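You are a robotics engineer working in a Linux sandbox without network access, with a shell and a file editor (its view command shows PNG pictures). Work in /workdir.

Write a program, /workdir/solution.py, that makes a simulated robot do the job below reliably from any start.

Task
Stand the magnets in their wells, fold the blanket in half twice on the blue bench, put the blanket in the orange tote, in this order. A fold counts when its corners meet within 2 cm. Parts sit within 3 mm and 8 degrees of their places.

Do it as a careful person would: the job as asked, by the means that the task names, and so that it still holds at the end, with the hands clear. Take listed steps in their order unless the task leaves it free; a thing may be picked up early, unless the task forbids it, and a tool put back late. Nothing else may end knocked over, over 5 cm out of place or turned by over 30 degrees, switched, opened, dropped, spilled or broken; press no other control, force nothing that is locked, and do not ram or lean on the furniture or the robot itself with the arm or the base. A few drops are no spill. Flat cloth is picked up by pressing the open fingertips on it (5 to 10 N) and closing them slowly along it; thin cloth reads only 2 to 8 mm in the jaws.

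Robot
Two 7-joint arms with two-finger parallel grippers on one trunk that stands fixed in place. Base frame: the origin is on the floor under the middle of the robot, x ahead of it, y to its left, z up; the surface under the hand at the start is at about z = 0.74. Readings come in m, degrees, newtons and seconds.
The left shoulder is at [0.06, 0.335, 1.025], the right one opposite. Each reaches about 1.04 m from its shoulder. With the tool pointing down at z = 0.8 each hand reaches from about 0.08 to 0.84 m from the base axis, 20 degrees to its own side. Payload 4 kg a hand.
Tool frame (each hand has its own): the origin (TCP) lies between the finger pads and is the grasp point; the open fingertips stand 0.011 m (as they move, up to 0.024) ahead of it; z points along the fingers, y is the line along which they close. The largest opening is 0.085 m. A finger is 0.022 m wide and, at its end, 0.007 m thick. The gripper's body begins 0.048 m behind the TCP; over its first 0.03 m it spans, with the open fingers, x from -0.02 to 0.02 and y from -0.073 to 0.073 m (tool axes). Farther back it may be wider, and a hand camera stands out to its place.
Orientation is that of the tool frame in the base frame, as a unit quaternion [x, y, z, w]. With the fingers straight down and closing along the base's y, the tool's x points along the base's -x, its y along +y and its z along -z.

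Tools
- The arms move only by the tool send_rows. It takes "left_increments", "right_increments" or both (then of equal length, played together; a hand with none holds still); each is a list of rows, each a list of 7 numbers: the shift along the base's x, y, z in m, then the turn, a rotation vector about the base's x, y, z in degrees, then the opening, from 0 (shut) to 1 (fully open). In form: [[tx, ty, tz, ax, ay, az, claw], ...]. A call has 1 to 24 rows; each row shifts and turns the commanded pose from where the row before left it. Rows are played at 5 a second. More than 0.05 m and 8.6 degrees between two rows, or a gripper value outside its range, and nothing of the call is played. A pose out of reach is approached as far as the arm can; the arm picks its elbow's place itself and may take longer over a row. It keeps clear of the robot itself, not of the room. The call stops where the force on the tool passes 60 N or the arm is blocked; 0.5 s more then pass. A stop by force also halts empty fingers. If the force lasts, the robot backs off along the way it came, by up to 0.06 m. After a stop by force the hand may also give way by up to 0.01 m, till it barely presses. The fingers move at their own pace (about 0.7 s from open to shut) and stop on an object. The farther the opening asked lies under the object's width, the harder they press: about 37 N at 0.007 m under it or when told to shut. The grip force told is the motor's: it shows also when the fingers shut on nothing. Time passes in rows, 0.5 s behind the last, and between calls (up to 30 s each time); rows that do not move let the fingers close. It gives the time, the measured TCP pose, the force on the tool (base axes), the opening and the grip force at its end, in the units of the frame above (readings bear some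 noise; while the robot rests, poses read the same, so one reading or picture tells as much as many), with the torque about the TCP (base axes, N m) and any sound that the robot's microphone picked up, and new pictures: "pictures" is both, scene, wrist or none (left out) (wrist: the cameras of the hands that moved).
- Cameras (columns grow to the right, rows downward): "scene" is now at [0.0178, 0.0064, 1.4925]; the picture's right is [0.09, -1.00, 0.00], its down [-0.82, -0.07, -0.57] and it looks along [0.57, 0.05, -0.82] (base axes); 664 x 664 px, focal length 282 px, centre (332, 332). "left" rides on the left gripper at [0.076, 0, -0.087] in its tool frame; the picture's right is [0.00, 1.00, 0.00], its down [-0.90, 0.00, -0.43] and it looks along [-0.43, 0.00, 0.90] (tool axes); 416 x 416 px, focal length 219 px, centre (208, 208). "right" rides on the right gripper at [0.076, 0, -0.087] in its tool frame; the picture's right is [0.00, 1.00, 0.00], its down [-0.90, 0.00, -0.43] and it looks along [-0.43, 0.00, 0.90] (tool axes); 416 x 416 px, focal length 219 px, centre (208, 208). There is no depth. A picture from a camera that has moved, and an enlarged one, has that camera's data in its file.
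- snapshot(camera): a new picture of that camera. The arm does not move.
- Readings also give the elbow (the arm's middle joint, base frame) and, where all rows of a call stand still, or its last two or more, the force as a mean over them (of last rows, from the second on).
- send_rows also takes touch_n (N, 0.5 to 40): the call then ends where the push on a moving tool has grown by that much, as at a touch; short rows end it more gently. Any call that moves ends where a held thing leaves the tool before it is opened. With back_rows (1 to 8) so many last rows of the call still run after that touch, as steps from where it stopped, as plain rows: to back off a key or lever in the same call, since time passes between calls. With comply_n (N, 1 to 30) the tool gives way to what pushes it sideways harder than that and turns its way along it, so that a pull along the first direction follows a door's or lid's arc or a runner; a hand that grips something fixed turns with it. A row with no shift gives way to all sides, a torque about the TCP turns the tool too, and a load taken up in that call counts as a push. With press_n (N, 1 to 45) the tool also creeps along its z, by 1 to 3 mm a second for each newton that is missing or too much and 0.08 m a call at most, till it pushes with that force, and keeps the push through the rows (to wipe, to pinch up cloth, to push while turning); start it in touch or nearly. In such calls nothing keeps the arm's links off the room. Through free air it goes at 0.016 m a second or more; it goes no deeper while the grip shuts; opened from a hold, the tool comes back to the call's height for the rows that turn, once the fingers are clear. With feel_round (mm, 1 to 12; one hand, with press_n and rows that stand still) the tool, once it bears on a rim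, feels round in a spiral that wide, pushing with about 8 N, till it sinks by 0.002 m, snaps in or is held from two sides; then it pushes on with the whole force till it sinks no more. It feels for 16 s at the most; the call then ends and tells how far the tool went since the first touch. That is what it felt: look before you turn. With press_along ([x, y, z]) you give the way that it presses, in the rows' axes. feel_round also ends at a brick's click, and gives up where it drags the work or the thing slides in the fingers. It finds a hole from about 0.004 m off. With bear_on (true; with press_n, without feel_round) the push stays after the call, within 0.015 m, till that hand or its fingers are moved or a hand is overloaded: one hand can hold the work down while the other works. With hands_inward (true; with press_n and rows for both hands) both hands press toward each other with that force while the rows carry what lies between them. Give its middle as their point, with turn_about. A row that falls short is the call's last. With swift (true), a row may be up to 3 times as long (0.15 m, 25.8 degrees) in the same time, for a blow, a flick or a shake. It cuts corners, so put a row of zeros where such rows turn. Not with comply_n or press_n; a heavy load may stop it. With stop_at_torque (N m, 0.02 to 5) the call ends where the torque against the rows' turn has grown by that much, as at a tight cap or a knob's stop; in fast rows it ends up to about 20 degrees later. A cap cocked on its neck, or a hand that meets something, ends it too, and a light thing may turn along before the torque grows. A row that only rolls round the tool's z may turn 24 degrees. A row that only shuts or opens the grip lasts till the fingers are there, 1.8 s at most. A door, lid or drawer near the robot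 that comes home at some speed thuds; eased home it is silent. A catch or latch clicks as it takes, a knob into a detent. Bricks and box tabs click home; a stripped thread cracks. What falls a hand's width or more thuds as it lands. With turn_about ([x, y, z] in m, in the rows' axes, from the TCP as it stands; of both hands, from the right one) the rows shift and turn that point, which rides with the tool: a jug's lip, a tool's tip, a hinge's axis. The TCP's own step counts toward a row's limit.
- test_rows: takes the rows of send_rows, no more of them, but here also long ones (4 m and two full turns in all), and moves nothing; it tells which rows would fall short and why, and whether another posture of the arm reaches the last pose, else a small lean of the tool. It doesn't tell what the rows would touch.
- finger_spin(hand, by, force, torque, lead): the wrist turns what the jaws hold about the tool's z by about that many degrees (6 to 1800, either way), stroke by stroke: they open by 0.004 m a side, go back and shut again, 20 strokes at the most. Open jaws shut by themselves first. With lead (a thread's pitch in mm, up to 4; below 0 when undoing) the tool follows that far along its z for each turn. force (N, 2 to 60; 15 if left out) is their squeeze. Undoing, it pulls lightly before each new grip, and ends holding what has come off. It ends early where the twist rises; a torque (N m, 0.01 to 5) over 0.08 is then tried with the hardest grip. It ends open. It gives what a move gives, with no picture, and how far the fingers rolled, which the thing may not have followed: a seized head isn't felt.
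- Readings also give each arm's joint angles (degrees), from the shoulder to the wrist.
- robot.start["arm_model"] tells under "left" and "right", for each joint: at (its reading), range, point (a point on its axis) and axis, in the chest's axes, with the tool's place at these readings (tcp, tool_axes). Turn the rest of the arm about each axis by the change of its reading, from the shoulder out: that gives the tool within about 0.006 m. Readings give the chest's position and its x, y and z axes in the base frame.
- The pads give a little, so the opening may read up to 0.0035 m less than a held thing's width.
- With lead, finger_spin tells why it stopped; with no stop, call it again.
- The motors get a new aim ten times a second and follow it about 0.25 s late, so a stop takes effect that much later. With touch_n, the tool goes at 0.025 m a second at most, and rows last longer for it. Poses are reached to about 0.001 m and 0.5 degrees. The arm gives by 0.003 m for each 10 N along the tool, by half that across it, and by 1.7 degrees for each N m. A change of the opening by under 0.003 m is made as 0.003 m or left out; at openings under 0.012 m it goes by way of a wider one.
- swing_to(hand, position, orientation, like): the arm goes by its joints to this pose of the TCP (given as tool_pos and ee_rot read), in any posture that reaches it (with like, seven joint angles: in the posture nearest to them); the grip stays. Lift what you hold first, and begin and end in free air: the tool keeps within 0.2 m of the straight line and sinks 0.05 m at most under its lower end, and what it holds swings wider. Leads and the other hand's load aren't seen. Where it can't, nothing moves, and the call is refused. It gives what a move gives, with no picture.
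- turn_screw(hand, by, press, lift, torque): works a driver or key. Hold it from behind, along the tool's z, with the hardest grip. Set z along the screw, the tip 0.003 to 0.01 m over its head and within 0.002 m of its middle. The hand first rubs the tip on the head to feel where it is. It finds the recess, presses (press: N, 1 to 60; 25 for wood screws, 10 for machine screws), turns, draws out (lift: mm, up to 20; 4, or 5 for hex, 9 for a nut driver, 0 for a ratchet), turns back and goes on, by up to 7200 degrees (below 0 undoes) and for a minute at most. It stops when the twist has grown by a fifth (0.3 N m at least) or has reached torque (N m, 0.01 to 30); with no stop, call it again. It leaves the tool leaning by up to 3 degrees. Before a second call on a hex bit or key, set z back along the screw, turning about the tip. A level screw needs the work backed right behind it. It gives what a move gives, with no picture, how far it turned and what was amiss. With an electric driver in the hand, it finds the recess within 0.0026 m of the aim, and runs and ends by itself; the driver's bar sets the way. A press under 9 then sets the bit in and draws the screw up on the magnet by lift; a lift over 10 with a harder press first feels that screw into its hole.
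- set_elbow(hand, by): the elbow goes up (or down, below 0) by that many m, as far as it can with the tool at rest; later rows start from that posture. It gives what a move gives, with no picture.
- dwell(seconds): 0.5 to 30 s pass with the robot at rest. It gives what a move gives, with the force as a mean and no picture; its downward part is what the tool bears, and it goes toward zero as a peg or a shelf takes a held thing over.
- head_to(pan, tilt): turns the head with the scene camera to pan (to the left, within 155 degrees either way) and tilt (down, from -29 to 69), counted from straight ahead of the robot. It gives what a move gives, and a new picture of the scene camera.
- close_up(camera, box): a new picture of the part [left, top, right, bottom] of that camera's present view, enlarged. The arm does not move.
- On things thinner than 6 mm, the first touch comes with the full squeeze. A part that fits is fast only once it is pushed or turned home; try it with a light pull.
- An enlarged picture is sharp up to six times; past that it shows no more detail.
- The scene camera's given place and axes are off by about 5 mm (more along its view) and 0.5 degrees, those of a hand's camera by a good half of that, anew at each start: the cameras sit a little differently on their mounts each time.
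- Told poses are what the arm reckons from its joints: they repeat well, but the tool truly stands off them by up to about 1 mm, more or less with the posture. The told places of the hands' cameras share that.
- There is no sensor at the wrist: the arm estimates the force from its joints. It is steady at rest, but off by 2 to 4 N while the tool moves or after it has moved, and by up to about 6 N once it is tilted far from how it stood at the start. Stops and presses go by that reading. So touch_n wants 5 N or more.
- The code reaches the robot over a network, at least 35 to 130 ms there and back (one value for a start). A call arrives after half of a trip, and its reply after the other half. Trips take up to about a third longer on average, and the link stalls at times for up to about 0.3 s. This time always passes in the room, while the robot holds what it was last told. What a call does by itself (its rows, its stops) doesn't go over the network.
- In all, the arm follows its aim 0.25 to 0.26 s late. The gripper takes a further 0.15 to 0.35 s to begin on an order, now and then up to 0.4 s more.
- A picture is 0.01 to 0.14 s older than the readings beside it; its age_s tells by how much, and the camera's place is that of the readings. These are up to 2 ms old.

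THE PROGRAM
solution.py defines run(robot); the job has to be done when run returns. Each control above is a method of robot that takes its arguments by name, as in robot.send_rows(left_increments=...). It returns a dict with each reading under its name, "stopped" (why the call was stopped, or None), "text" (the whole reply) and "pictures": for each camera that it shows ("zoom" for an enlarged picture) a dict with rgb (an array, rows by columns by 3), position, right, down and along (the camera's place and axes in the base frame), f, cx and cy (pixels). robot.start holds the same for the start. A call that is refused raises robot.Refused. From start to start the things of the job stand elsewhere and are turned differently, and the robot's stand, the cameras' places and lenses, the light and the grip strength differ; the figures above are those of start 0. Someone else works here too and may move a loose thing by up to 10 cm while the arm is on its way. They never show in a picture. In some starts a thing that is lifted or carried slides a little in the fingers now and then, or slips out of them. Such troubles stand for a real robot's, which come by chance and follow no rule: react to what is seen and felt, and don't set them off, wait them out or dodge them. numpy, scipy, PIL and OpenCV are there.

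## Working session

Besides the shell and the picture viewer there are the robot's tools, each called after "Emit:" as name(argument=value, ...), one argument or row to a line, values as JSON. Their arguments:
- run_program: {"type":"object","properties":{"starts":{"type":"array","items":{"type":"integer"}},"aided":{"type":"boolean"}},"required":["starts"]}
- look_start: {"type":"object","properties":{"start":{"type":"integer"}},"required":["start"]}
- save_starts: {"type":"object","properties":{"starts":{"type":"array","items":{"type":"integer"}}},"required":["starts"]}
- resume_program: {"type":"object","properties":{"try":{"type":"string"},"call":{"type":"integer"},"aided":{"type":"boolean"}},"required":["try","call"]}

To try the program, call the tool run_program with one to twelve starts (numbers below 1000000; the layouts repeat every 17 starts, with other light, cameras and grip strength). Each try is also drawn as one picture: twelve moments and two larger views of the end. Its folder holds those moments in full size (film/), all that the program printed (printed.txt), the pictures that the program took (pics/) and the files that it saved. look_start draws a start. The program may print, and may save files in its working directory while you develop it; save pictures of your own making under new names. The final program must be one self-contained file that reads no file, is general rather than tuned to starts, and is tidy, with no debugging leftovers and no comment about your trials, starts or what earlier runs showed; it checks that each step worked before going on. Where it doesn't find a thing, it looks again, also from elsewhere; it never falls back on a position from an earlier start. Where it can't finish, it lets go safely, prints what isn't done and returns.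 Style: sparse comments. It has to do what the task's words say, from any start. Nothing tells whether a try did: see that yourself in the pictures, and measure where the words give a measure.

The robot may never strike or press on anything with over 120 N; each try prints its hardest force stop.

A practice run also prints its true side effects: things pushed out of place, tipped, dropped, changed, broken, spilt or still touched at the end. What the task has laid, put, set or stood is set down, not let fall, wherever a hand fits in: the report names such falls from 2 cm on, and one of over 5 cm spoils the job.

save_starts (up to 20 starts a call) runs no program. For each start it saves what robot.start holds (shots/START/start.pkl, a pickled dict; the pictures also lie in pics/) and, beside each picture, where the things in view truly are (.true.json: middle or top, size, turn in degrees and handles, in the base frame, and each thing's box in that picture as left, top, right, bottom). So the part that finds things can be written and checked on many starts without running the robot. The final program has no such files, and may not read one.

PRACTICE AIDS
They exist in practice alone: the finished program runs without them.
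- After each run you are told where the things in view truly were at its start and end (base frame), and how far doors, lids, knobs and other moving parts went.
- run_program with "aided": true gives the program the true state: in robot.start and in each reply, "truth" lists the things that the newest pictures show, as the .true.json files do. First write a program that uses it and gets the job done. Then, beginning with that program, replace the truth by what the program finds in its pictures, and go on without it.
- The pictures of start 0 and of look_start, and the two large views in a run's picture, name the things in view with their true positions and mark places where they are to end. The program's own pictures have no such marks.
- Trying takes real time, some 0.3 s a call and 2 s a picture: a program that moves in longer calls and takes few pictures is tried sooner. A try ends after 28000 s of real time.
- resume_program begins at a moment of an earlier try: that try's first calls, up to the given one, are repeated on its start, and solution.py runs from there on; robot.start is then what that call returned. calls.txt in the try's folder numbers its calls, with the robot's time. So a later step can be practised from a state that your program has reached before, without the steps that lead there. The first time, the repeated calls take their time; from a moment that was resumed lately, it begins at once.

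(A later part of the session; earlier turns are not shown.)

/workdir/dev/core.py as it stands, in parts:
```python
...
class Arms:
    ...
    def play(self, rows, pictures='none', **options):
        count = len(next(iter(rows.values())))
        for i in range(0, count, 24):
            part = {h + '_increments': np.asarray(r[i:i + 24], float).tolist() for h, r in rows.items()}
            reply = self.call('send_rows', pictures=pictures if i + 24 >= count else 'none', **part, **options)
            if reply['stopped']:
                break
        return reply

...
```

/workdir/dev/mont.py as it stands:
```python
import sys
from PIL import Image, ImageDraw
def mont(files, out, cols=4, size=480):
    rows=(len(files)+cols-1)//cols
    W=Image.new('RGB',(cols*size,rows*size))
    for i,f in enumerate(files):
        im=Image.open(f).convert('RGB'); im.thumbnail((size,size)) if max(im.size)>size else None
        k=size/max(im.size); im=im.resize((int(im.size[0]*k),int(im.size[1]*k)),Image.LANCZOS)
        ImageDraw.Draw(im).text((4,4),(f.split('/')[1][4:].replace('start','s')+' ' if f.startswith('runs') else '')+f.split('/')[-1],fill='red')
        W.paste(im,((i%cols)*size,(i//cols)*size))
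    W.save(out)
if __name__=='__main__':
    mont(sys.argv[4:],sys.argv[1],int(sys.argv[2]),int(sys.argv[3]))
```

```bash
cd /workdir && python3 dev/mont.py v/a.png 3 416 runs/086_start53/pics/112_left.png runs/086_start53/pics/122_left.png runs/086_start53/pics/122_right.png; cat dev/tr.py; cat dev/dbg.py; cat dev/resume.py; cat dev/main.py
```

```text
import re,sys,glob,numpy as np
np.set_printoptions(linewidth=200)
def trace(d, first='STAGE half'):
    L=open(d+'/log.txt').read().split('\n')
    idx=[i for i,l in enumerate(L) if first in l]
    if not idx: return []
    out=[];who=None
    for l in L[idx[-1]:]:
        m=re.match(r'\[(\d+)\] (\w+) (\S+) t=(\S+)',l)
        if m: who=(int(m[1]),m[3],m[4])
        m=re.match(r'\s+c (\[\[.*\]\]) open',l)
        if m: out.append((who,np.array(eval(m[1]))*1000-[0,0,740]))
    return out
if __name__=='__main__':
  for s in sys.argv[2:]:
    T=trace('runs/%s_start%s'%(sys.argv[1],s)); print('==',s)
    c=T[0][1]; r=[0,3] if c[0,1]<c[1,1] else [1,2]; l=[1,2] if r==[0,3] else [0,3]
    if c[r[0],2]+c[l[0],2]>c[r[1],2]+c[l[1],2]: r=r[::-1]; l=l[::-1]
    f=lambda v:'%4d%4d%4d'%tuple(np.round(v))
    for who,c in T:
        print('%3d %-28s lowL%s | upL-lowL%s | upR-lowR%s | lowR-lowL%s | max %d'%(who[0],who[1][:28],f(c[l[0]]),f(c[l[1]]-c[l[0]]),f(c[r[1]]-c[r[0]]),f(c[r[0]]-c[l[0]]),max(np.linalg.norm(a-b) for a in c for b in c)))


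import time as _time, traceback as _tb, builtins as _bi, json as _json
np.set_printoptions(precision=4, suppress=True, linewidth=220, legacy='1.25')
_LOG = open('log.txt', 'w', buffering=1)
def print(*a):
    _LOG.write('## ' + ' '.join(map(str, a)) + '\n')
    if a[0] in ('size', 'follow', 'pinch', 'stretch', 'tail', 'flap', 'found') and _SPY and 'blanket' in _SPY[0].truth:
        c = _SPY[0].corners(); d = [int(1000 * norm(c[i] - c[j])) for i, j in ((0, 1), (1, 2), (2, 3), (3, 0), (0, 2), (1, 3))]
        rel = np.round(1000 * (c - c.mean(0))).astype(int).tolist() if max(d) < 80 else np.round(1000 * (c - [0, 0, TOP])).astype(int).tolist()
        _LOG.write(f'##      TRUE {d} {rel} top {_SPY[0].truth["blanket"]["top_z"]}\n')
_SPY = []

class Spy:
    def __init__(s, robot):
        _SPY.append(s); s.r = robot; s.start = robot.start; s.Refused = robot.Refused; s.n = 0; s.truth = {}; s.note(robot.start); s.t0 = _time.time(); s.last = None; s.cap = 1e9; s.t = 0
    def note(s, r):
        for t in r.get('truth') or []: s.truth[t['name']] = t
    def corners(s): return np.array(s.truth['blanket']['own_corners'])
    def __getattr__(s, name):
        def f(**k):
            if s.t > s.cap: raise TimeoutError('cap')
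            r = getattr(s.r, name)(**k); s.n += 1; s.note(r); s.t = r.get('time') or s.t
            who = '<'.join(x.name for x in _tb.extract_stack()[::-1] if x.name not in ('f', 'call', 'play', 'glide', 'go', '<module>', 'run', '_run_code', '_run_module_as_main', '_run_module_code', 'run_path', '<listcomp>', '<dictcomp>'))
            who = '<'.join(who.split('<')[:5])
            line = f'[{s.n}] {name} {who} t={r.get("time")} real={_time.time()-s.t0:.0f} {"+".join(r.get("pictures") or {})}'
            if 'time' in r:
                for h in HANDS:
                    if h + '_increments' in k or k.get('hand') == h:
                        tip = np.array(r[h + '_tool_pos']) + Rotation.from_quat(r[h + '_ee_rot']).apply([0, 0, TIP])
                        line += f' | {h[0]} {tip} F{r[h+"_ft_force"]} gap {r[h+"_finger_gap"]} g{r[h+"_grasp_force"]} q{np.round(r[h+"_joint angles"]).astype(int)}'
            _LOG.write(line + '\n')
            for l in r['text'].split('\n'):
                if not l.startswith(('left_', 'right_', 'time', 'chest', 'head pan', 'left joints', 'right joints', 'taken', 'stops so far')): _LOG.write('     > ' + l[:200] + '\n')
            if 'blanket' in s.truth and s.truth['blanket']['own_corners'] != s.last:
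                s.last = s.truth['blanket']['own_corners']
                _LOG.write(f'     c {s.last} open {s.truth["blanket"]["lies_open"]} top {s.truth["blanket"]["top_z"]}\n')
            return r
        return f


def resumed(robot, centre=(0.52, -0.265), az=0.0, claw=1.0):
    arms = Arms.__new__(Arms); arms.robot = robot; arms.now = robot.start; arms.claw = {h: claw for h in HANDS}; arms.gain = {}; arms.shift = {}
    tote = Tote.__new__(Tote); Frame.__init__(tote, np.array([*centre, TOP]), az); tote.length, tote.width = 0.345, 0.228
    bench = Bench.__new__(Bench); bench.tote = tote
    bench.cells = cells = grid(tote(0.1, 0.4), Bench.RADIUS, Bench.CELL)
    u, v = tote.local(cells)
    bench.space = np.minimum.reduce([u + 0.21, 0.42 - u, v + 0.21, 0.71 - v]); bench.clutter = np.maximum(0.71 - v, 0)
    bench.heap = tote(0.05, 0.42); bench.front = Frame(tote(-0.21, 0.3), az); bench.ahead = bench.front.ahead; bench.depth = 0.63
    spots = cells[::3, ::3].reshape(-1, 3)
    bench.spots = spots[(bench.room(spots) > 0.012) & (norm(spots - bench.heap) < 0.55)]
    bench.middle = bench.spots[bench.room(bench.spots).argmax()]
    arms.focus = bench.middle
    return arms, bench

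mm = lambda x: np.round(1000 * np.array(x)).astype(int).tolist()
def state(robot, arms, name, g):
    c = robot.corners(); d = c - c.mean(0)
    print(name, mm(np.c_[d @ g.ahead, d @ g.left, d[:, 2]]), 'worst', mm(max(norm(p - q) for p in c for q in c)), 'mid', mm(c.mean(0)), [arms.gap(h) for h in HANDS], robot.truth['blanket']['top_z'], robot.truth['blanket']['lies_open'])

def zoom(robot, arms, point, size=0.16):
    view = View(robot.snapshot(camera='scene')['pictures']['scene']) if not hasattr(arms, 'sv') else arms.sv
    arms.sv = view
    px = view.pixel(point); r = view.f * size / norm(point - view.place)
    robot.close_up(camera='scene', box=[int(px[0] - r), int(px[1] - r), int(px[0] + r), int(px[1] + r)])


# ---------------------------------------------------------------- the job

def clear_off(arms):
    """Opens both hands and takes them away from the work."""
    for hand in HANDS:
        with contextlib.suppress(Setback):
            arms.rise(hand, z=TOP + 0.1)
    with contextlib.suppress(Setback):
        arms.reach({})


def run(robot):
    arms = Arms(robot)
    undone = 'the magnets, the folds and the blanket in the tote'
    try:
        for hand in HANDS:
            arms.swing(hand, arms.rest_pose(hand))
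        for hand in HANDS:
            arms.look(hand)
        magnets = Magnets(arms, sight_tote(arms))
        magnets.stand()
        print('STAGE magnets', arms.now['time'])
        undone = 'the folds and the blanket in the tote'
        Blanket(arms, survey_bench(arms, magnets.tote), magnets.bed()).fold_and_store()
        undone = 'the magnets'
        magnets.check()
    except Setback as setback:
        print(f'Not done: {undone}; {setback}.')
    clear_off(arms)
```

View /workdir/v/a.png

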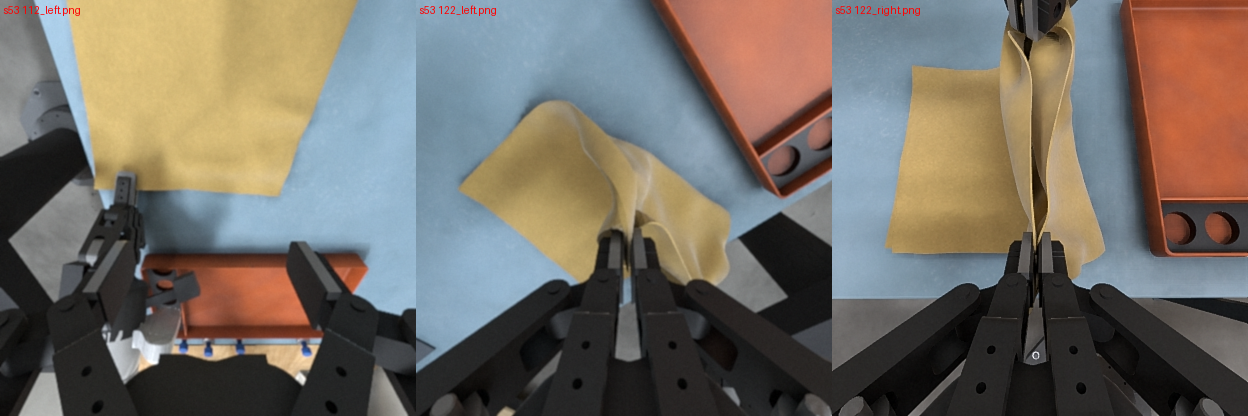

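```bash
cd /workdir && grep -n "def smooth_tab" -A14 dev/cloth_v082.py; grep -n "def take_half" -A42 dev/cloth_v082.py; grep -n "def turn_over" -A24 dev/cloth_cross2.py; for s in 71 73 75 77 82; do python3 dev/tr.py 082 $s | grep -v "^$" | cut -c1-130 | awk 'NR==1 || /turn_over|put_away|take_packet/' | tail -16; done
```

```text
797:    def smooth_tab(self, flap):
798-        self.sweep_off([flap.holder], 0.06 * flap.f.ahead, 0.009, -0.007)
799-
800-    def drop_half(self, flap):
801-        """Lays the side edge back where it was."""
802-        arms = self.arms
803-        arms.grip([flap.scooper], 0.04)
804-        arms.go(flap.scooper, *(moved(arms.pose(flap.scooper), flap(0, -0.06, up) - flap.f.origin) for up in (0.03, 0.14)), close=True)
805-        if arms.holds(flap.holder):
806-            arms.go(flap.holder, pose(flap(-TAB, 0.012, 0.014), *arms.pose(flap.holder)[3:]), step=0.02)
807-            self.smooth_tab(flap)
808-        arms.rise(flap.holder)
809-
810-    def through(self, track, **options):
811-        track = [self.layout.pair(choice)[0] for choice in track]
760:    def take_half(self, flap, least):
761-        """Rolls up the crease's end with one hand, and slides the other along the raised side edge to the loose corners."""
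762-        arms, holder, scooper = self.arms, flap.holder, flap.scooper
763-        grip = flap.grip()[0]
764-        low, raised, eased, out = (pose(flap(*p), *grip[3:]) for p in (
765-            (-0.06, 0.018, 0.06), (-0.095, 0.03, 0.1), (-0.065, 0.02, 0.075), (-0.052, 0.012, 0.035)))
766-        above, beside, entry, under = (flap.scoop(-0.105, *p, 12, 40, 0.06) for p in (
767-            (-0.08, 0.13), (-0.035, 0.036), (-0.025, 0.016), (0.036, 0.014)))
768-        arms.reach({holder: moved(grip, 0.07 * UP), scooper: above})
769-        self.gather({holder: grip}, 0.056, drift=-0.026 * flap.f.ahead)
770-        if not self.lift(holder, least=least):
771-            raise Setback('could not roll up the crease')
772-        arms.glide({holder: [low, raised], scooper: [above, above]}, step=0.02, openings={scooper: 0.06})
773-        arms.go(scooper, beside, entry, step=0.03, close=True)
774-        if arms.go(scooper, under, step=0.012, close=True, touch_n=10)['stopped']:
775-            raise Setback('the finger did not get under the edge')
776-        along = dict(step=0.012, ease=False, close=True)
777-        arms.glide({holder: [eased], scooper: [flap.scoop(-0.15, 0.028, 0.016, 10, 25, 0.045)]}, openings={scooper: 0.045}, **along)
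778-        end = (0.022 - flap.length, 0.022, 0.014, 5, 0)
779-        arms.glide({holder: [out], scooper: [flap.scoop(*end, 0.025)]}, openings={scooper: 0.025}, **along)
780-        arms.go(scooper, flap.scoop(*end, 0), step=0.005, ease=False, openings={scooper: 0}, close=True)
781-        view = arms.look(holder, arms.go(holder, moved(raised, -0.02 * flap.f.ahead), step=0.03, pictures='wrist', close=True))
782-        print('pinch', arms.gap(holder), arms.gap(scooper), arms.tip(scooper))
783-        if min(map(arms.gap, HANDS)) < TWO_PLIES:
784-            raise Setback('did not get both corners')
785-        return self.held_corner(view, scooper)
786-
787-    def held_corner(self, view, hand):
788-        """How far the held corner stands out behind the fingers' middle, and how deep it lies between them."""
789-        x, _, z = axes(self.arms.pose(hand))
790-        behind, deep = np.mgrid[0.013:0.07:0.001, 0:0.05:0.001]
791-        cloth = view.sample(view.yellow(), self.arms.tip(hand) - behind[..., None] * x - deep[..., None] * z) > 0.5
792-        print('cloth', cloth.sum(0), cloth.sum(1))
793-        if cloth.sum() < 20:
794-            return 0.01, 0.024
795-        return 0.0125 + 0.001 * cloth[:, 3:15].sum(0).max(), 0.001 * cloth.sum(1).max()
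796-
797-    def smooth_tab(self, flap):
798-        self.sweep_off([flap.holder], 0.06 * flap.f.ahead, 0.009, -0.007)
799-
800-    def drop_half(self, flap):
801-        """Lays the side edge back where it was."""
802-        arms = self.arms
838:    def turn_over(self, flap, overhang, depth):
839-        """Carries the side edge across and sets it on the other, as the hands' cameras show that; gives the packet's place."""
840-        arms, drag = self.arms, self.layout.plan_drag(flap)[0]
841-        self.whereabouts = Frame(flap(-LONG / 4, SHORT / 2 - drag / 2), flap.f.az).box(0.35, 0.45 + drag)
842-        reply = self.through(flap.carrying(drag, overhang), step=0.025, pictures='wrist')
843-        far, near = (Outline(arms.look(h, reply), self.bench, flap(-0.1, SHORT - drag), 0.25).corner(flap.inward + s * flap.f.ahead)[0]
844-                     for h, s in ((flap.holder, 1), (flap.scooper, -1)))
845-        print('found', far, near, norm(far - near) - flap.length, drag, overhang, depth)
846-        if abs(norm(far - near) - flap.length) > 0.02:
847-            raise Setback('lost sight of the lower corners')
848-        flap = Flap(Frame(far, heading(far - near)), flap.scooper, norm(far - near)).shifted(SHORT)
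849-        self.through(flap.landing(overhang, depth), step=0.02)
850-        self.brush(flap.holder, 0.09 * flap.inward)
851-        self.brush(flap.scooper, (0.034 + depth) * flap.inward, (0.003 - overhang) * flap.f.ahead)
852-        arms.rise(*HANDS, z=TOP + 0.12)
853-        return Frame(flap(-flap.length / 2, 0.75 * SHORT), flap.f.az)
854-
855-    def fold_again(self, half):
856-        """Turns the half on the tote's side over onto the other; gives the packet's place."""
857-        for least in (TWO_PLIES, TWO_PLIES, TWO_PLIES):
858-            far, near = self.measure(half, LONG / 2, SHORT)[HANDS.index(self.layout.scooper)]
859-            flap = Flap(Frame(far, heading(far - near)), self.layout.scooper, norm(far - near))
860-            try:
861-                hold = self.take_half(flap, least)
862-            except Setback as setback:
== 71
210 through<turn_over<fold_again lowL 452 226   1 | upL-lowL   0  -4  13 | upR-lowR  17  11  20 | lowR-lowL  10-201  80 | max 216
211 through<turn_over<fold_again lowL 452 225   1 | upL-lowL   0  -4  13 | upR-lowR  16  17  17 | lowR-lowL   5-156  71 | max 171
212 through<turn_over<fold_again lowL 452 229   1 | upL-lowL  -2  -4   9 | upR-lowR  19  15  13 | lowR-lowL  -7 -38  20 | max 43
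215 turn_over<fold_again<fold_an lowL 451 228   1 | upL-lowL  -1  -3   7 | upR-lowR  21  24 -14 | lowR-lowL -11 -10  17 | max 34
223 gather<take_packet<put_away< lowL 451 228   1 | upL-lowL  -2  -3   7 | upR-lowR  21  24 -14 | lowR-lowL -11 -10  17 | max 34
224 gather<take_packet<put_away< lowL 451 228   1 | upL-lowL  -1  -3   7 | upR-lowR  21  24 -14 | lowR-lowL -11 -10  17 | max 34
225 gather<take_packet<put_away< lowL 452 221   1 | upL-lowL  -1  -2   4 | upR-lowR  20  23  -6 | lowR-lowL -12  -7   7 | max 31
226 lift<take_packet<put_away<fo lowL 450 225   1 | upL-lowL  -2  -3   4 | upR-lowR  20  22  -8 | lowR-lowL -12  -7   9 | max 30
227 lift<take_packet<put_away<fo lowL 448 230   1 | upL-lowL  -2  -3   5 | upR-lowR  20  20  -8 | lowR-lowL -12  -5  10 | max 29
228 put_away<fold_and_store      lowL 532 -69   5 | upL-lowL  -1   2   5 | upR-lowR  24  29  -1 | lowR-lowL -12 -16   4 | max 37
229 put_away<fold_and_store      lowL 532 -68   5 | upL-lowL   0   1   5 | upR-lowR  24  28   0 | lowR-lowL -12 -16   4 | max 36
230 grip<sweep_off<put_away<fold lowL 532 -68   5 | upL-lowL   0   2   5 | upR-lowR  25  28   0 | lowR-lowL -13 -15   4 | max 37
== 73
186 through<turn_over<fold_again lowL 428 240   2 | upL-lowL  -1  -5   0 | upR-lowR   7   2  12 | lowR-lowL  -4-174 101 | max 205
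187 through<turn_over<fold_again lowL 428 240   2 | upL-lowL  -1  -5   0 | upR-lowR   5   2  13 | lowR-lowL -10-145  87 | max 174
188 through<turn_over<fold_again lowL 436 267   3 | upL-lowL  -1  -5   0 | upR-lowR   8   3  11 | lowR-lowL -12 -52  29 | max 63
191 turn_over<fold_again<fold_an lowL 444 269   1 | upL-lowL  -2  -5   1 | upR-lowR  11  18   4 | lowR-lowL   1 -10   3 | max 21
200 gather<take_packet<put_away< lowL 444 262   1 | upL-lowL  -2  -5   1 | upR-lowR  10  18   3 | lowR-lowL   1 -10   3 | max 20
201 lift<take_packet<put_away<fo lowL 443 263   1 | upL-lowL  -1  -6   1 | upR-lowR   9  18   3 | lowR-lowL   2 -10   3 | max 20
202 lift<take_packet<put_away<fo lowL 443 264   1 | upL-lowL  -2  -5   1 | upR-lowR   8  19   3 | lowR-lowL   3 -11   3 | max 20
203 put_away<fold_and_store      lowL 469-114   5 | upL-lowL  -2  -7  10 | upR-lowR   5  17 -21 | lowR-lowL  10 -15  30 | max 35
204 put_away<fold_and_store      lowL 463-188   6 | upL-lowL  -2 -12   0 | upR-lowR   5  25   2 | lowR-lowL   9 -30   3 | max 31
205 grip<sweep_off<put_away<fold lowL 463-186   6 | upL-lowL  -2 -12   0 | upR-lowR   6  25   3 | lowR-lowL   8 -29   3 | max 30
206 sweep_off<put_away<fold_and_ lowL 463-186   6 | upL-lowL  -2 -12   0 | upR-lowR   6  24   3 | lowR-lowL   8 -29   3 | max 30
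== 75
217 through<turn_over<fold_again lowL 409 176   1 | upL-lowL  -1   4   2 | upR-lowR   2   1  -1 | lowR-lowL -17-139 107 | max 178
218 through<turn_over<fold_again lowL 409 176   1 | upL-lowL  -1   4   2 | upR-lowR   2   1  -1 | lowR-lowL -20-113  94 | max 150
219 through<turn_over<fold_again lowL 411 192   1 | upL-lowL  -1   4   1 | upR-lowR   2   1  -2 | lowR-lowL  -3 -37  37 | max 54
222 turn_over<fold_again<fold_an lowL 410 192   1 | upL-lowL   0   5   1 | upR-lowR  -5   3 -13 | lowR-lowL   2  -3  16 | max 17
234 gather<take_packet<put_away< lowL 411 190   1 | upL-lowL  -1   5   1 | upR-lowR  -5   2 -11 | lowR-lowL   1  -3  14 | max 15
235 lift<take_packet<put_away<fo lowL 411 190   1 | upL-lowL  -1   5   1 | upR-lowR  -5   2 -11 | lowR-lowL   1  -3  13 | max 14
236 lift<take_packet<put_away<fo lowL 410 195   1 | upL-lowL   0   4   1 | upR-lowR  -3   2  -9 | lowR-lowL   0  -3  11 | max 12
237 put_away<fold_and_store      lowL 417-234   1 | upL-lowL  -2   5   1 | upR-lowR  -3   3  -3 | lowR-lowL   1 -10   9 | max 17
238 put_away<fold_and_store      lowL 410-386   5 | upL-lowL  -2   2   2 | upR-lowR   0   7  -7 | lowR-lowL   0 -22  14 | max 26
239 grip<sweep_off<put_away<fold lowL 410-385   5 | upL-lowL  -2   2   3 | upR-lowR   0   7  -8 | lowR-lowL   1 -22  16 | max 27
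240 sweep_off<put_away<fold_and_ lowL 410-385   5 | upL-lowL  -2   2   3 | upR-lowR  -1   7  -7 | lowR-lowL   2 -21  16 | max 26
== 77
172 through<turn_over<fold_again lowL 372  99   2 | upL-lowL  -1   5   0 | upR-lowR  19   5   2 | lowR-lowL -31-168  90 | max 197
173 through<turn_over<fold_again lowL 372  99   2 | upL-lowL  -1   5   0 | upR-lowR  19   8   3 | lowR-lowL -32-141  75 | max 167
174 through<turn_over<fold_again lowL 375 105   1 | upL-lowL  -1   6   2 | upR-lowR  20   8   1 | lowR-lowL -14 -29  19 | max 41
177 turn_over<fold_again<fold_an lowL 373 105   2 | upL-lowL  -1   6   0 | upR-lowR  20   5  -5 | lowR-lowL -11  -9  15 | max 23
184 gather<take_packet<put_away< lowL 373 105   2 | upL-lowL  -1   6   0 | upR-lowR  20   4  -5 | lowR-lowL -11  -8  15 | max 22
185 gather<take_packet<put_away< lowL 373 105   2 | upL-lowL  -1   5   0 | upR-lowR  20   5  -5 | lowR-lowL -11  -9  15 | max 22
186 gather<take_packet<put_away< lowL 372 106   2 | upL-lowL  -1   6   0 | upR-lowR  21   6  -5 | lowR-lowL -10  -9  15 | max 23
187 lift<take_packet<put_away<fo lowL 372 108   2 | upL-lowL  -1   6   0 | upR-lowR  21   6  -5 | lowR-lowL -10  -9  15 | max 23
188 lift<take_packet<put_away<fo lowL 372 104   1 | upL-lowL  -1   5   1 | upR-lowR  18   5  -4 | lowR-lowL  -5  -8  14 | max 19
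189 put_away<fold_and_store      lowL 387-316   1 | upL-lowL  -1   5   1 | upR-lowR  18   8  -2 | lowR-lowL  -5 -10   7 | max 19
190 put_away<fold_and_store      lowL 385-430   5 | upL-lowL  -3  -4   1 | upR-lowR  20   8  -1 | lowR-lowL  -6 -19   9 | max 21
192 sweep_off<put_away<fold_and_ lowL 385-430   5 | upL-lowL  -3  -4   2 | upR-lowR  20   8  -1 | lowR-lowL  -6 -19   9 | max 21
== 82
160 through<turn_over<fold_again lowL 458 232   1 | upL-lowL  -4  -7   1 | upR-lowR   2  -8  26 | lowR-lowL  -9-181  79 | max 216
161 through<turn_over<fold_again lowL 458 229   1 | upL-lowL  -3  -7   1 | upR-lowR  -1  -8  27 | lowR-lowL  -8-136  64 | max 170
162 through<turn_over<fold_again lowL 457 229   1 | upL-lowL  -3  -7   2 | upR-lowR  12  -4  23 | lowR-lowL   1 -28  17 | max 52
165 turn_over<fold_again<fold_an lowL 456 228   1 | upL-lowL  -3  -7   1 | upR-lowR  13  28   2 | lowR-lowL  -1 -19  10 | max 30
177 gather<take_packet<put_away< lowL 454 225   1 | upL-lowL  -2  -7   1 | upR-lowR  10  29   2 | lowR-lowL   0 -19   9 | max 30
178 lift<take_packet<put_away<fo lowL 454 225   1 | upL-lowL  -2  -7   1 | upR-lowR   9  31   2 | lowR-lowL   1 -20   9 | max 32
179 lift<take_packet<put_away<fo lowL 455 227   1 | upL-lowL  -3  -7   1 | upR-lowR   4  31   3 | lowR-lowL   6 -21   8 | max 31
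180 put_away<fold_and_store      lowL 541-102  11 | upL-lowL  -5 -18  -4 | upR-lowR   4  36   0 | lowR-lowL   3 -42   0 | max 42
181 put_away<fold_and_store      lowL 542-105   5 | upL-lowL  -6 -20   1 | upR-lowR   6  35   1 | lowR-lowL   0 -43   5 | max 43
182 grip<sweep_off<put_away<fold lowL 542-104   5 | upL-lowL  -6 -20   1 | upR-lowR   6  36   1 | lowR-lowL   1 -44   5 | max 44
183 sweep_off<put_away<fold_and_ lowL 542-104   5 | upL-lowL  -6 -20   1 | upR-lowR   7  36   1 | lowR-lowL   0 -44   5 | max 44
```

```bash
cd /workdir && grep -A8 "^\[3[1-4]\]" runs/086_start53/log.txt | cut -c1-260 | grep -v "^     c"| head -50; for d in runs/082_start*; do echo $d; grep -h "smooth_tab\|^## found \[" $d/log.txt | sed 's/send_rows //; s/real=[0-9]*//; s/q\[[^]]*\]//g' | cut -c1-170; done
```

```text
[31] send_rows through<turn_over<fold_again t=265.9 real=251  | l [0.6282 0.3207 0.7601] F[-4.6, -2.8, 0.8] gap 0.0037 g29.8 q[ 11  59 -12  71  42  69  48] | r [0.4942 0.2997 0.7617] F[6.1, 2.0, -1.0] gap 0.0023 g30.1 q[  58   85  -42    2 -130  -88  121]
## follow [0.0037, 0.0023]
##      TRUE [44, 16, 40, 9, 44, 37] [[2, 18, -15], [-3, -19, 10], [4, -8, 21], [-3, 9, -15]] top 0.78
[32] send_rows grip<sweep_off<turn_over<fold_again t=267.7 real=258  | l [0.6279 0.3209 0.7607] F[-0.3, -1.4, 0.2] gap 0.0053 g6.5 q[ 11  59 -12  71  42  69  49]
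## room -0.011703588039106858
[33] send_rows sweep_off<turn_over<fold_again t=270.5 real=271  | l [0.6788 0.3225 0.8308] F[-20.9, -3.5, -9.4] gap 0.0113 g8.0 q[ 11  61 -13  51  39  84  62]
## room 0.01043581333807743
[34] send_rows brush<turn_over<fold_again t=271.7 real=277  | r [0.4905 0.3149 0.7631] F[0.9, -0.6, -0.6] gap 0.032 g0.0 q[  59   85  -42    1 -130  -87  121]
     > stopped in row 4 (left hand): the held thing left the tool; the commanded pose is now the measured one
## Traceback (most recent call last):
  File "solution.py", line 2009, in run
    f = b.fold_again(Frame(at(mid, TOP), 0.0))
  File "solution.py", line 1829, in fold_again
    return self.turn_over(*hold)
           ~~~~~~~~~~~~~~^^^^^^^
runs/082_start68
runs/082_start69
## found [0.6132 0.2944 0.74  ] [0.3841 0.2787 0.74  ] -0.005173110653706542 0.12 0.018500000000000003 0.015
[151] grip<sweep_off<smooth_tab<turn_over<fold_again t=362.7   | l [0.5581 0.286  0.7526] F[-0.9, 2.5, 0.4] gap 0.0083 g0.0 
[152] sweep_off<smooth_tab<turn_over<fold_again<fold_and_store t=365.3   | l [0.6185 0.2898 0.8334] F[1.1, 0.6, 0.0] gap 0.0083 g0.1 
runs/082_start70
## found [0.6621 0.3258 0.74  ] [0.4372 0.2809 0.74  ] -0.0036931012334821267 0.27 0.021500000000000002 0.031
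[213] grip<sweep_off<smooth_tab<turn_over<fold_again t=557.6   | l [0.6083 0.3102 0.7537] F[1.1, -0.6, 1.5] gap 0.0092 g0.7 
[214] sweep_off<smooth_tab<turn_over<fold_again<fold_and_store t=560.2   | l [0.665  0.3212 0.8344] F[1.4, 0.1, -1.0] gap 0.0088 g0.1 
runs/082_start71
[193] grip<sweep_off<smooth_tab<drop_half<fold_again t=435.8   | l [0.6206 0.1399 0.7504] F[1.1, -2.1, 0.7] gap 0.0095 g0.1 
[194] sweep_off<smooth_tab<drop_half<fold_again<fold_and_store t=438.4   | l [0.6804 0.1407 0.8311] F[1.7, 0.1, -0.7] gap 0.0095 g0.0 
## found [0.6848 0.2799 0.74  ] [0.4496 0.2258 0.74  ] 0.008241909431725536 0.24 0.036500000000000005 0.022
[213] grip<sweep_off<smooth_tab<turn_over<fold_again t=483.9   | l [0.6315 0.2627 0.7535] F[-2.2, -2.8, 1.9] gap 0.008 g0.0 
[214] sweep_off<smooth_tab<turn_over<fold_again<fold_and_store t=486.4   | l [0.6782 0.276  0.8341] F[-0.1, 0.4, 1.4] gap 0.008 g0.0 
runs/082_start73
[169] grip<sweep_off<smooth_tab<drop_half<fold_again t=404.4   | l [0.6024 0.0329 0.7491] F[-0.5, -1.7, -2.4] gap 0.0085 g0.0 
[170] sweep_off<smooth_tab<drop_half<fold_again<fold_and_store t=407.0   | l [0.6623 0.0337 0.8295] F[-0.4, -2.2, -2.5] gap 0.0082 g0.0 
## found [0.6628 0.2909 0.74  ] [0.4264 0.2383 0.74  ] 0.0028502387525241313 0.12 0.018500000000000003 0.02
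[189] grip<sweep_off<smooth_tab<turn_over<fold_again t=452.0   | l [0.6094 0.2734 0.7526] F[-0.7, -2.3, -0.1] gap 0.0092 g0.1 
[190] sweep_off<smooth_tab<turn_over<fold_again<fold_and_store t=454.5   | l [0.6588 0.2836 0.8285] F[-11.7, -3.3, -7.0] gap 0.0109 g4.9 
runs/082_start74
runs/082_start75
## found [0.639  0.2056 0.74  ] [0.4083 0.18   0.74  ] 0.00028358145158527415 0.0 0.0205 0.024
[220] grip<sweep_off<smooth_tab<turn_over<fold_again t=549.3   | l [0.5839 0.1941 0.7528] F[1.3, -0.6, 0.5] gap 0.0081 g0.4 
[221] sweep_off<smooth_tab<turn_over<fold_again<fold_and_store t=551.9   | l [0.6342 0.2027 0.8333] F[0.0, 0.4, -1.1] gap 0.0075 g0.1 
runs/082_start77
## found [0.6065 0.0904 0.74  ] [0.3721 0.1016 0.74  ] -0.0021346417080265745 0.0 0.035500000000000004 0.017
[175] grip<sweep_off<smooth_tab<turn_over<fold_again t=417.1   | l [0.5507 0.0881 0.7528] F[0.0, -2.7, -1.1] gap 0.0084 g0.2 
[176] sweep_off<smooth_tab<turn_over<fold_again<fold_and_store t=419.7   | l [0.5978 0.0914 0.8333] F[2.7, -1.3, -3.3] gap 0.0081 g0.1 
runs/082_start80
## found [0.6187 0.2995 0.74  ] [0.3916 0.2614 0.74  ] -0.0045081000695186 0.09 0.0175 0.01
[183] grip<sweep_off<smooth_tab<turn_over<fold_again t=457.6   | l [0.5627 0.2844 0.7539] F[-0.8, 1.9, -0.9] gap 0.0092 g2.5 
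[184] sweep_off<smooth_tab<turn_over<fold_again<fold_and_store t=460.1   | l [0.6227 0.2949 0.8336] F[0.7, 1.5, -2.2] gap 0.0084 g0.1 
runs/082_start82
## found [0.687  0.2713 0.74  ] [0.4532 0.2297 0.74  ] 0.00037105074681503813 0.21 0.038500000000000006 0.034
[163] grip<sweep_off<smooth_tab<turn_over<fold_again t=386.6   | l [0.6327 0.2557 0.7529] F[-0.5, -2.6, 1.0] gap 0.0088 g0.1 
[164] sweep_off<smooth_tab<turn_over<fold_again<fold_and_store t=389.1   | l [0.6759 0.2661 0.833 ] F[-1.1, -1.5, -0.6] gap 0.0088 g0.1 
runs/082_start83
## found [0.6956 0.264  0.74  ] [0.4601 0.2439 0.74  ] 0.0006509920758953902 0.15 0.037500000000000006 0.021
[292] grip<sweep_off<smooth_tab<turn_over<fold_again t=765.5   | l [0.6411 0.2541 0.7528] F[-2.9, 1.1, 2.6] gap 0.008 g0.1 
[293] sweep_off<smooth_tab<turn_over<fold_again<fold_and_store t=767.9   | l [0.6695 0.2591 0.8328] F[-1.8, 2.3, 0.0] gap 0.008 g0.1 
runs/082_start84
```

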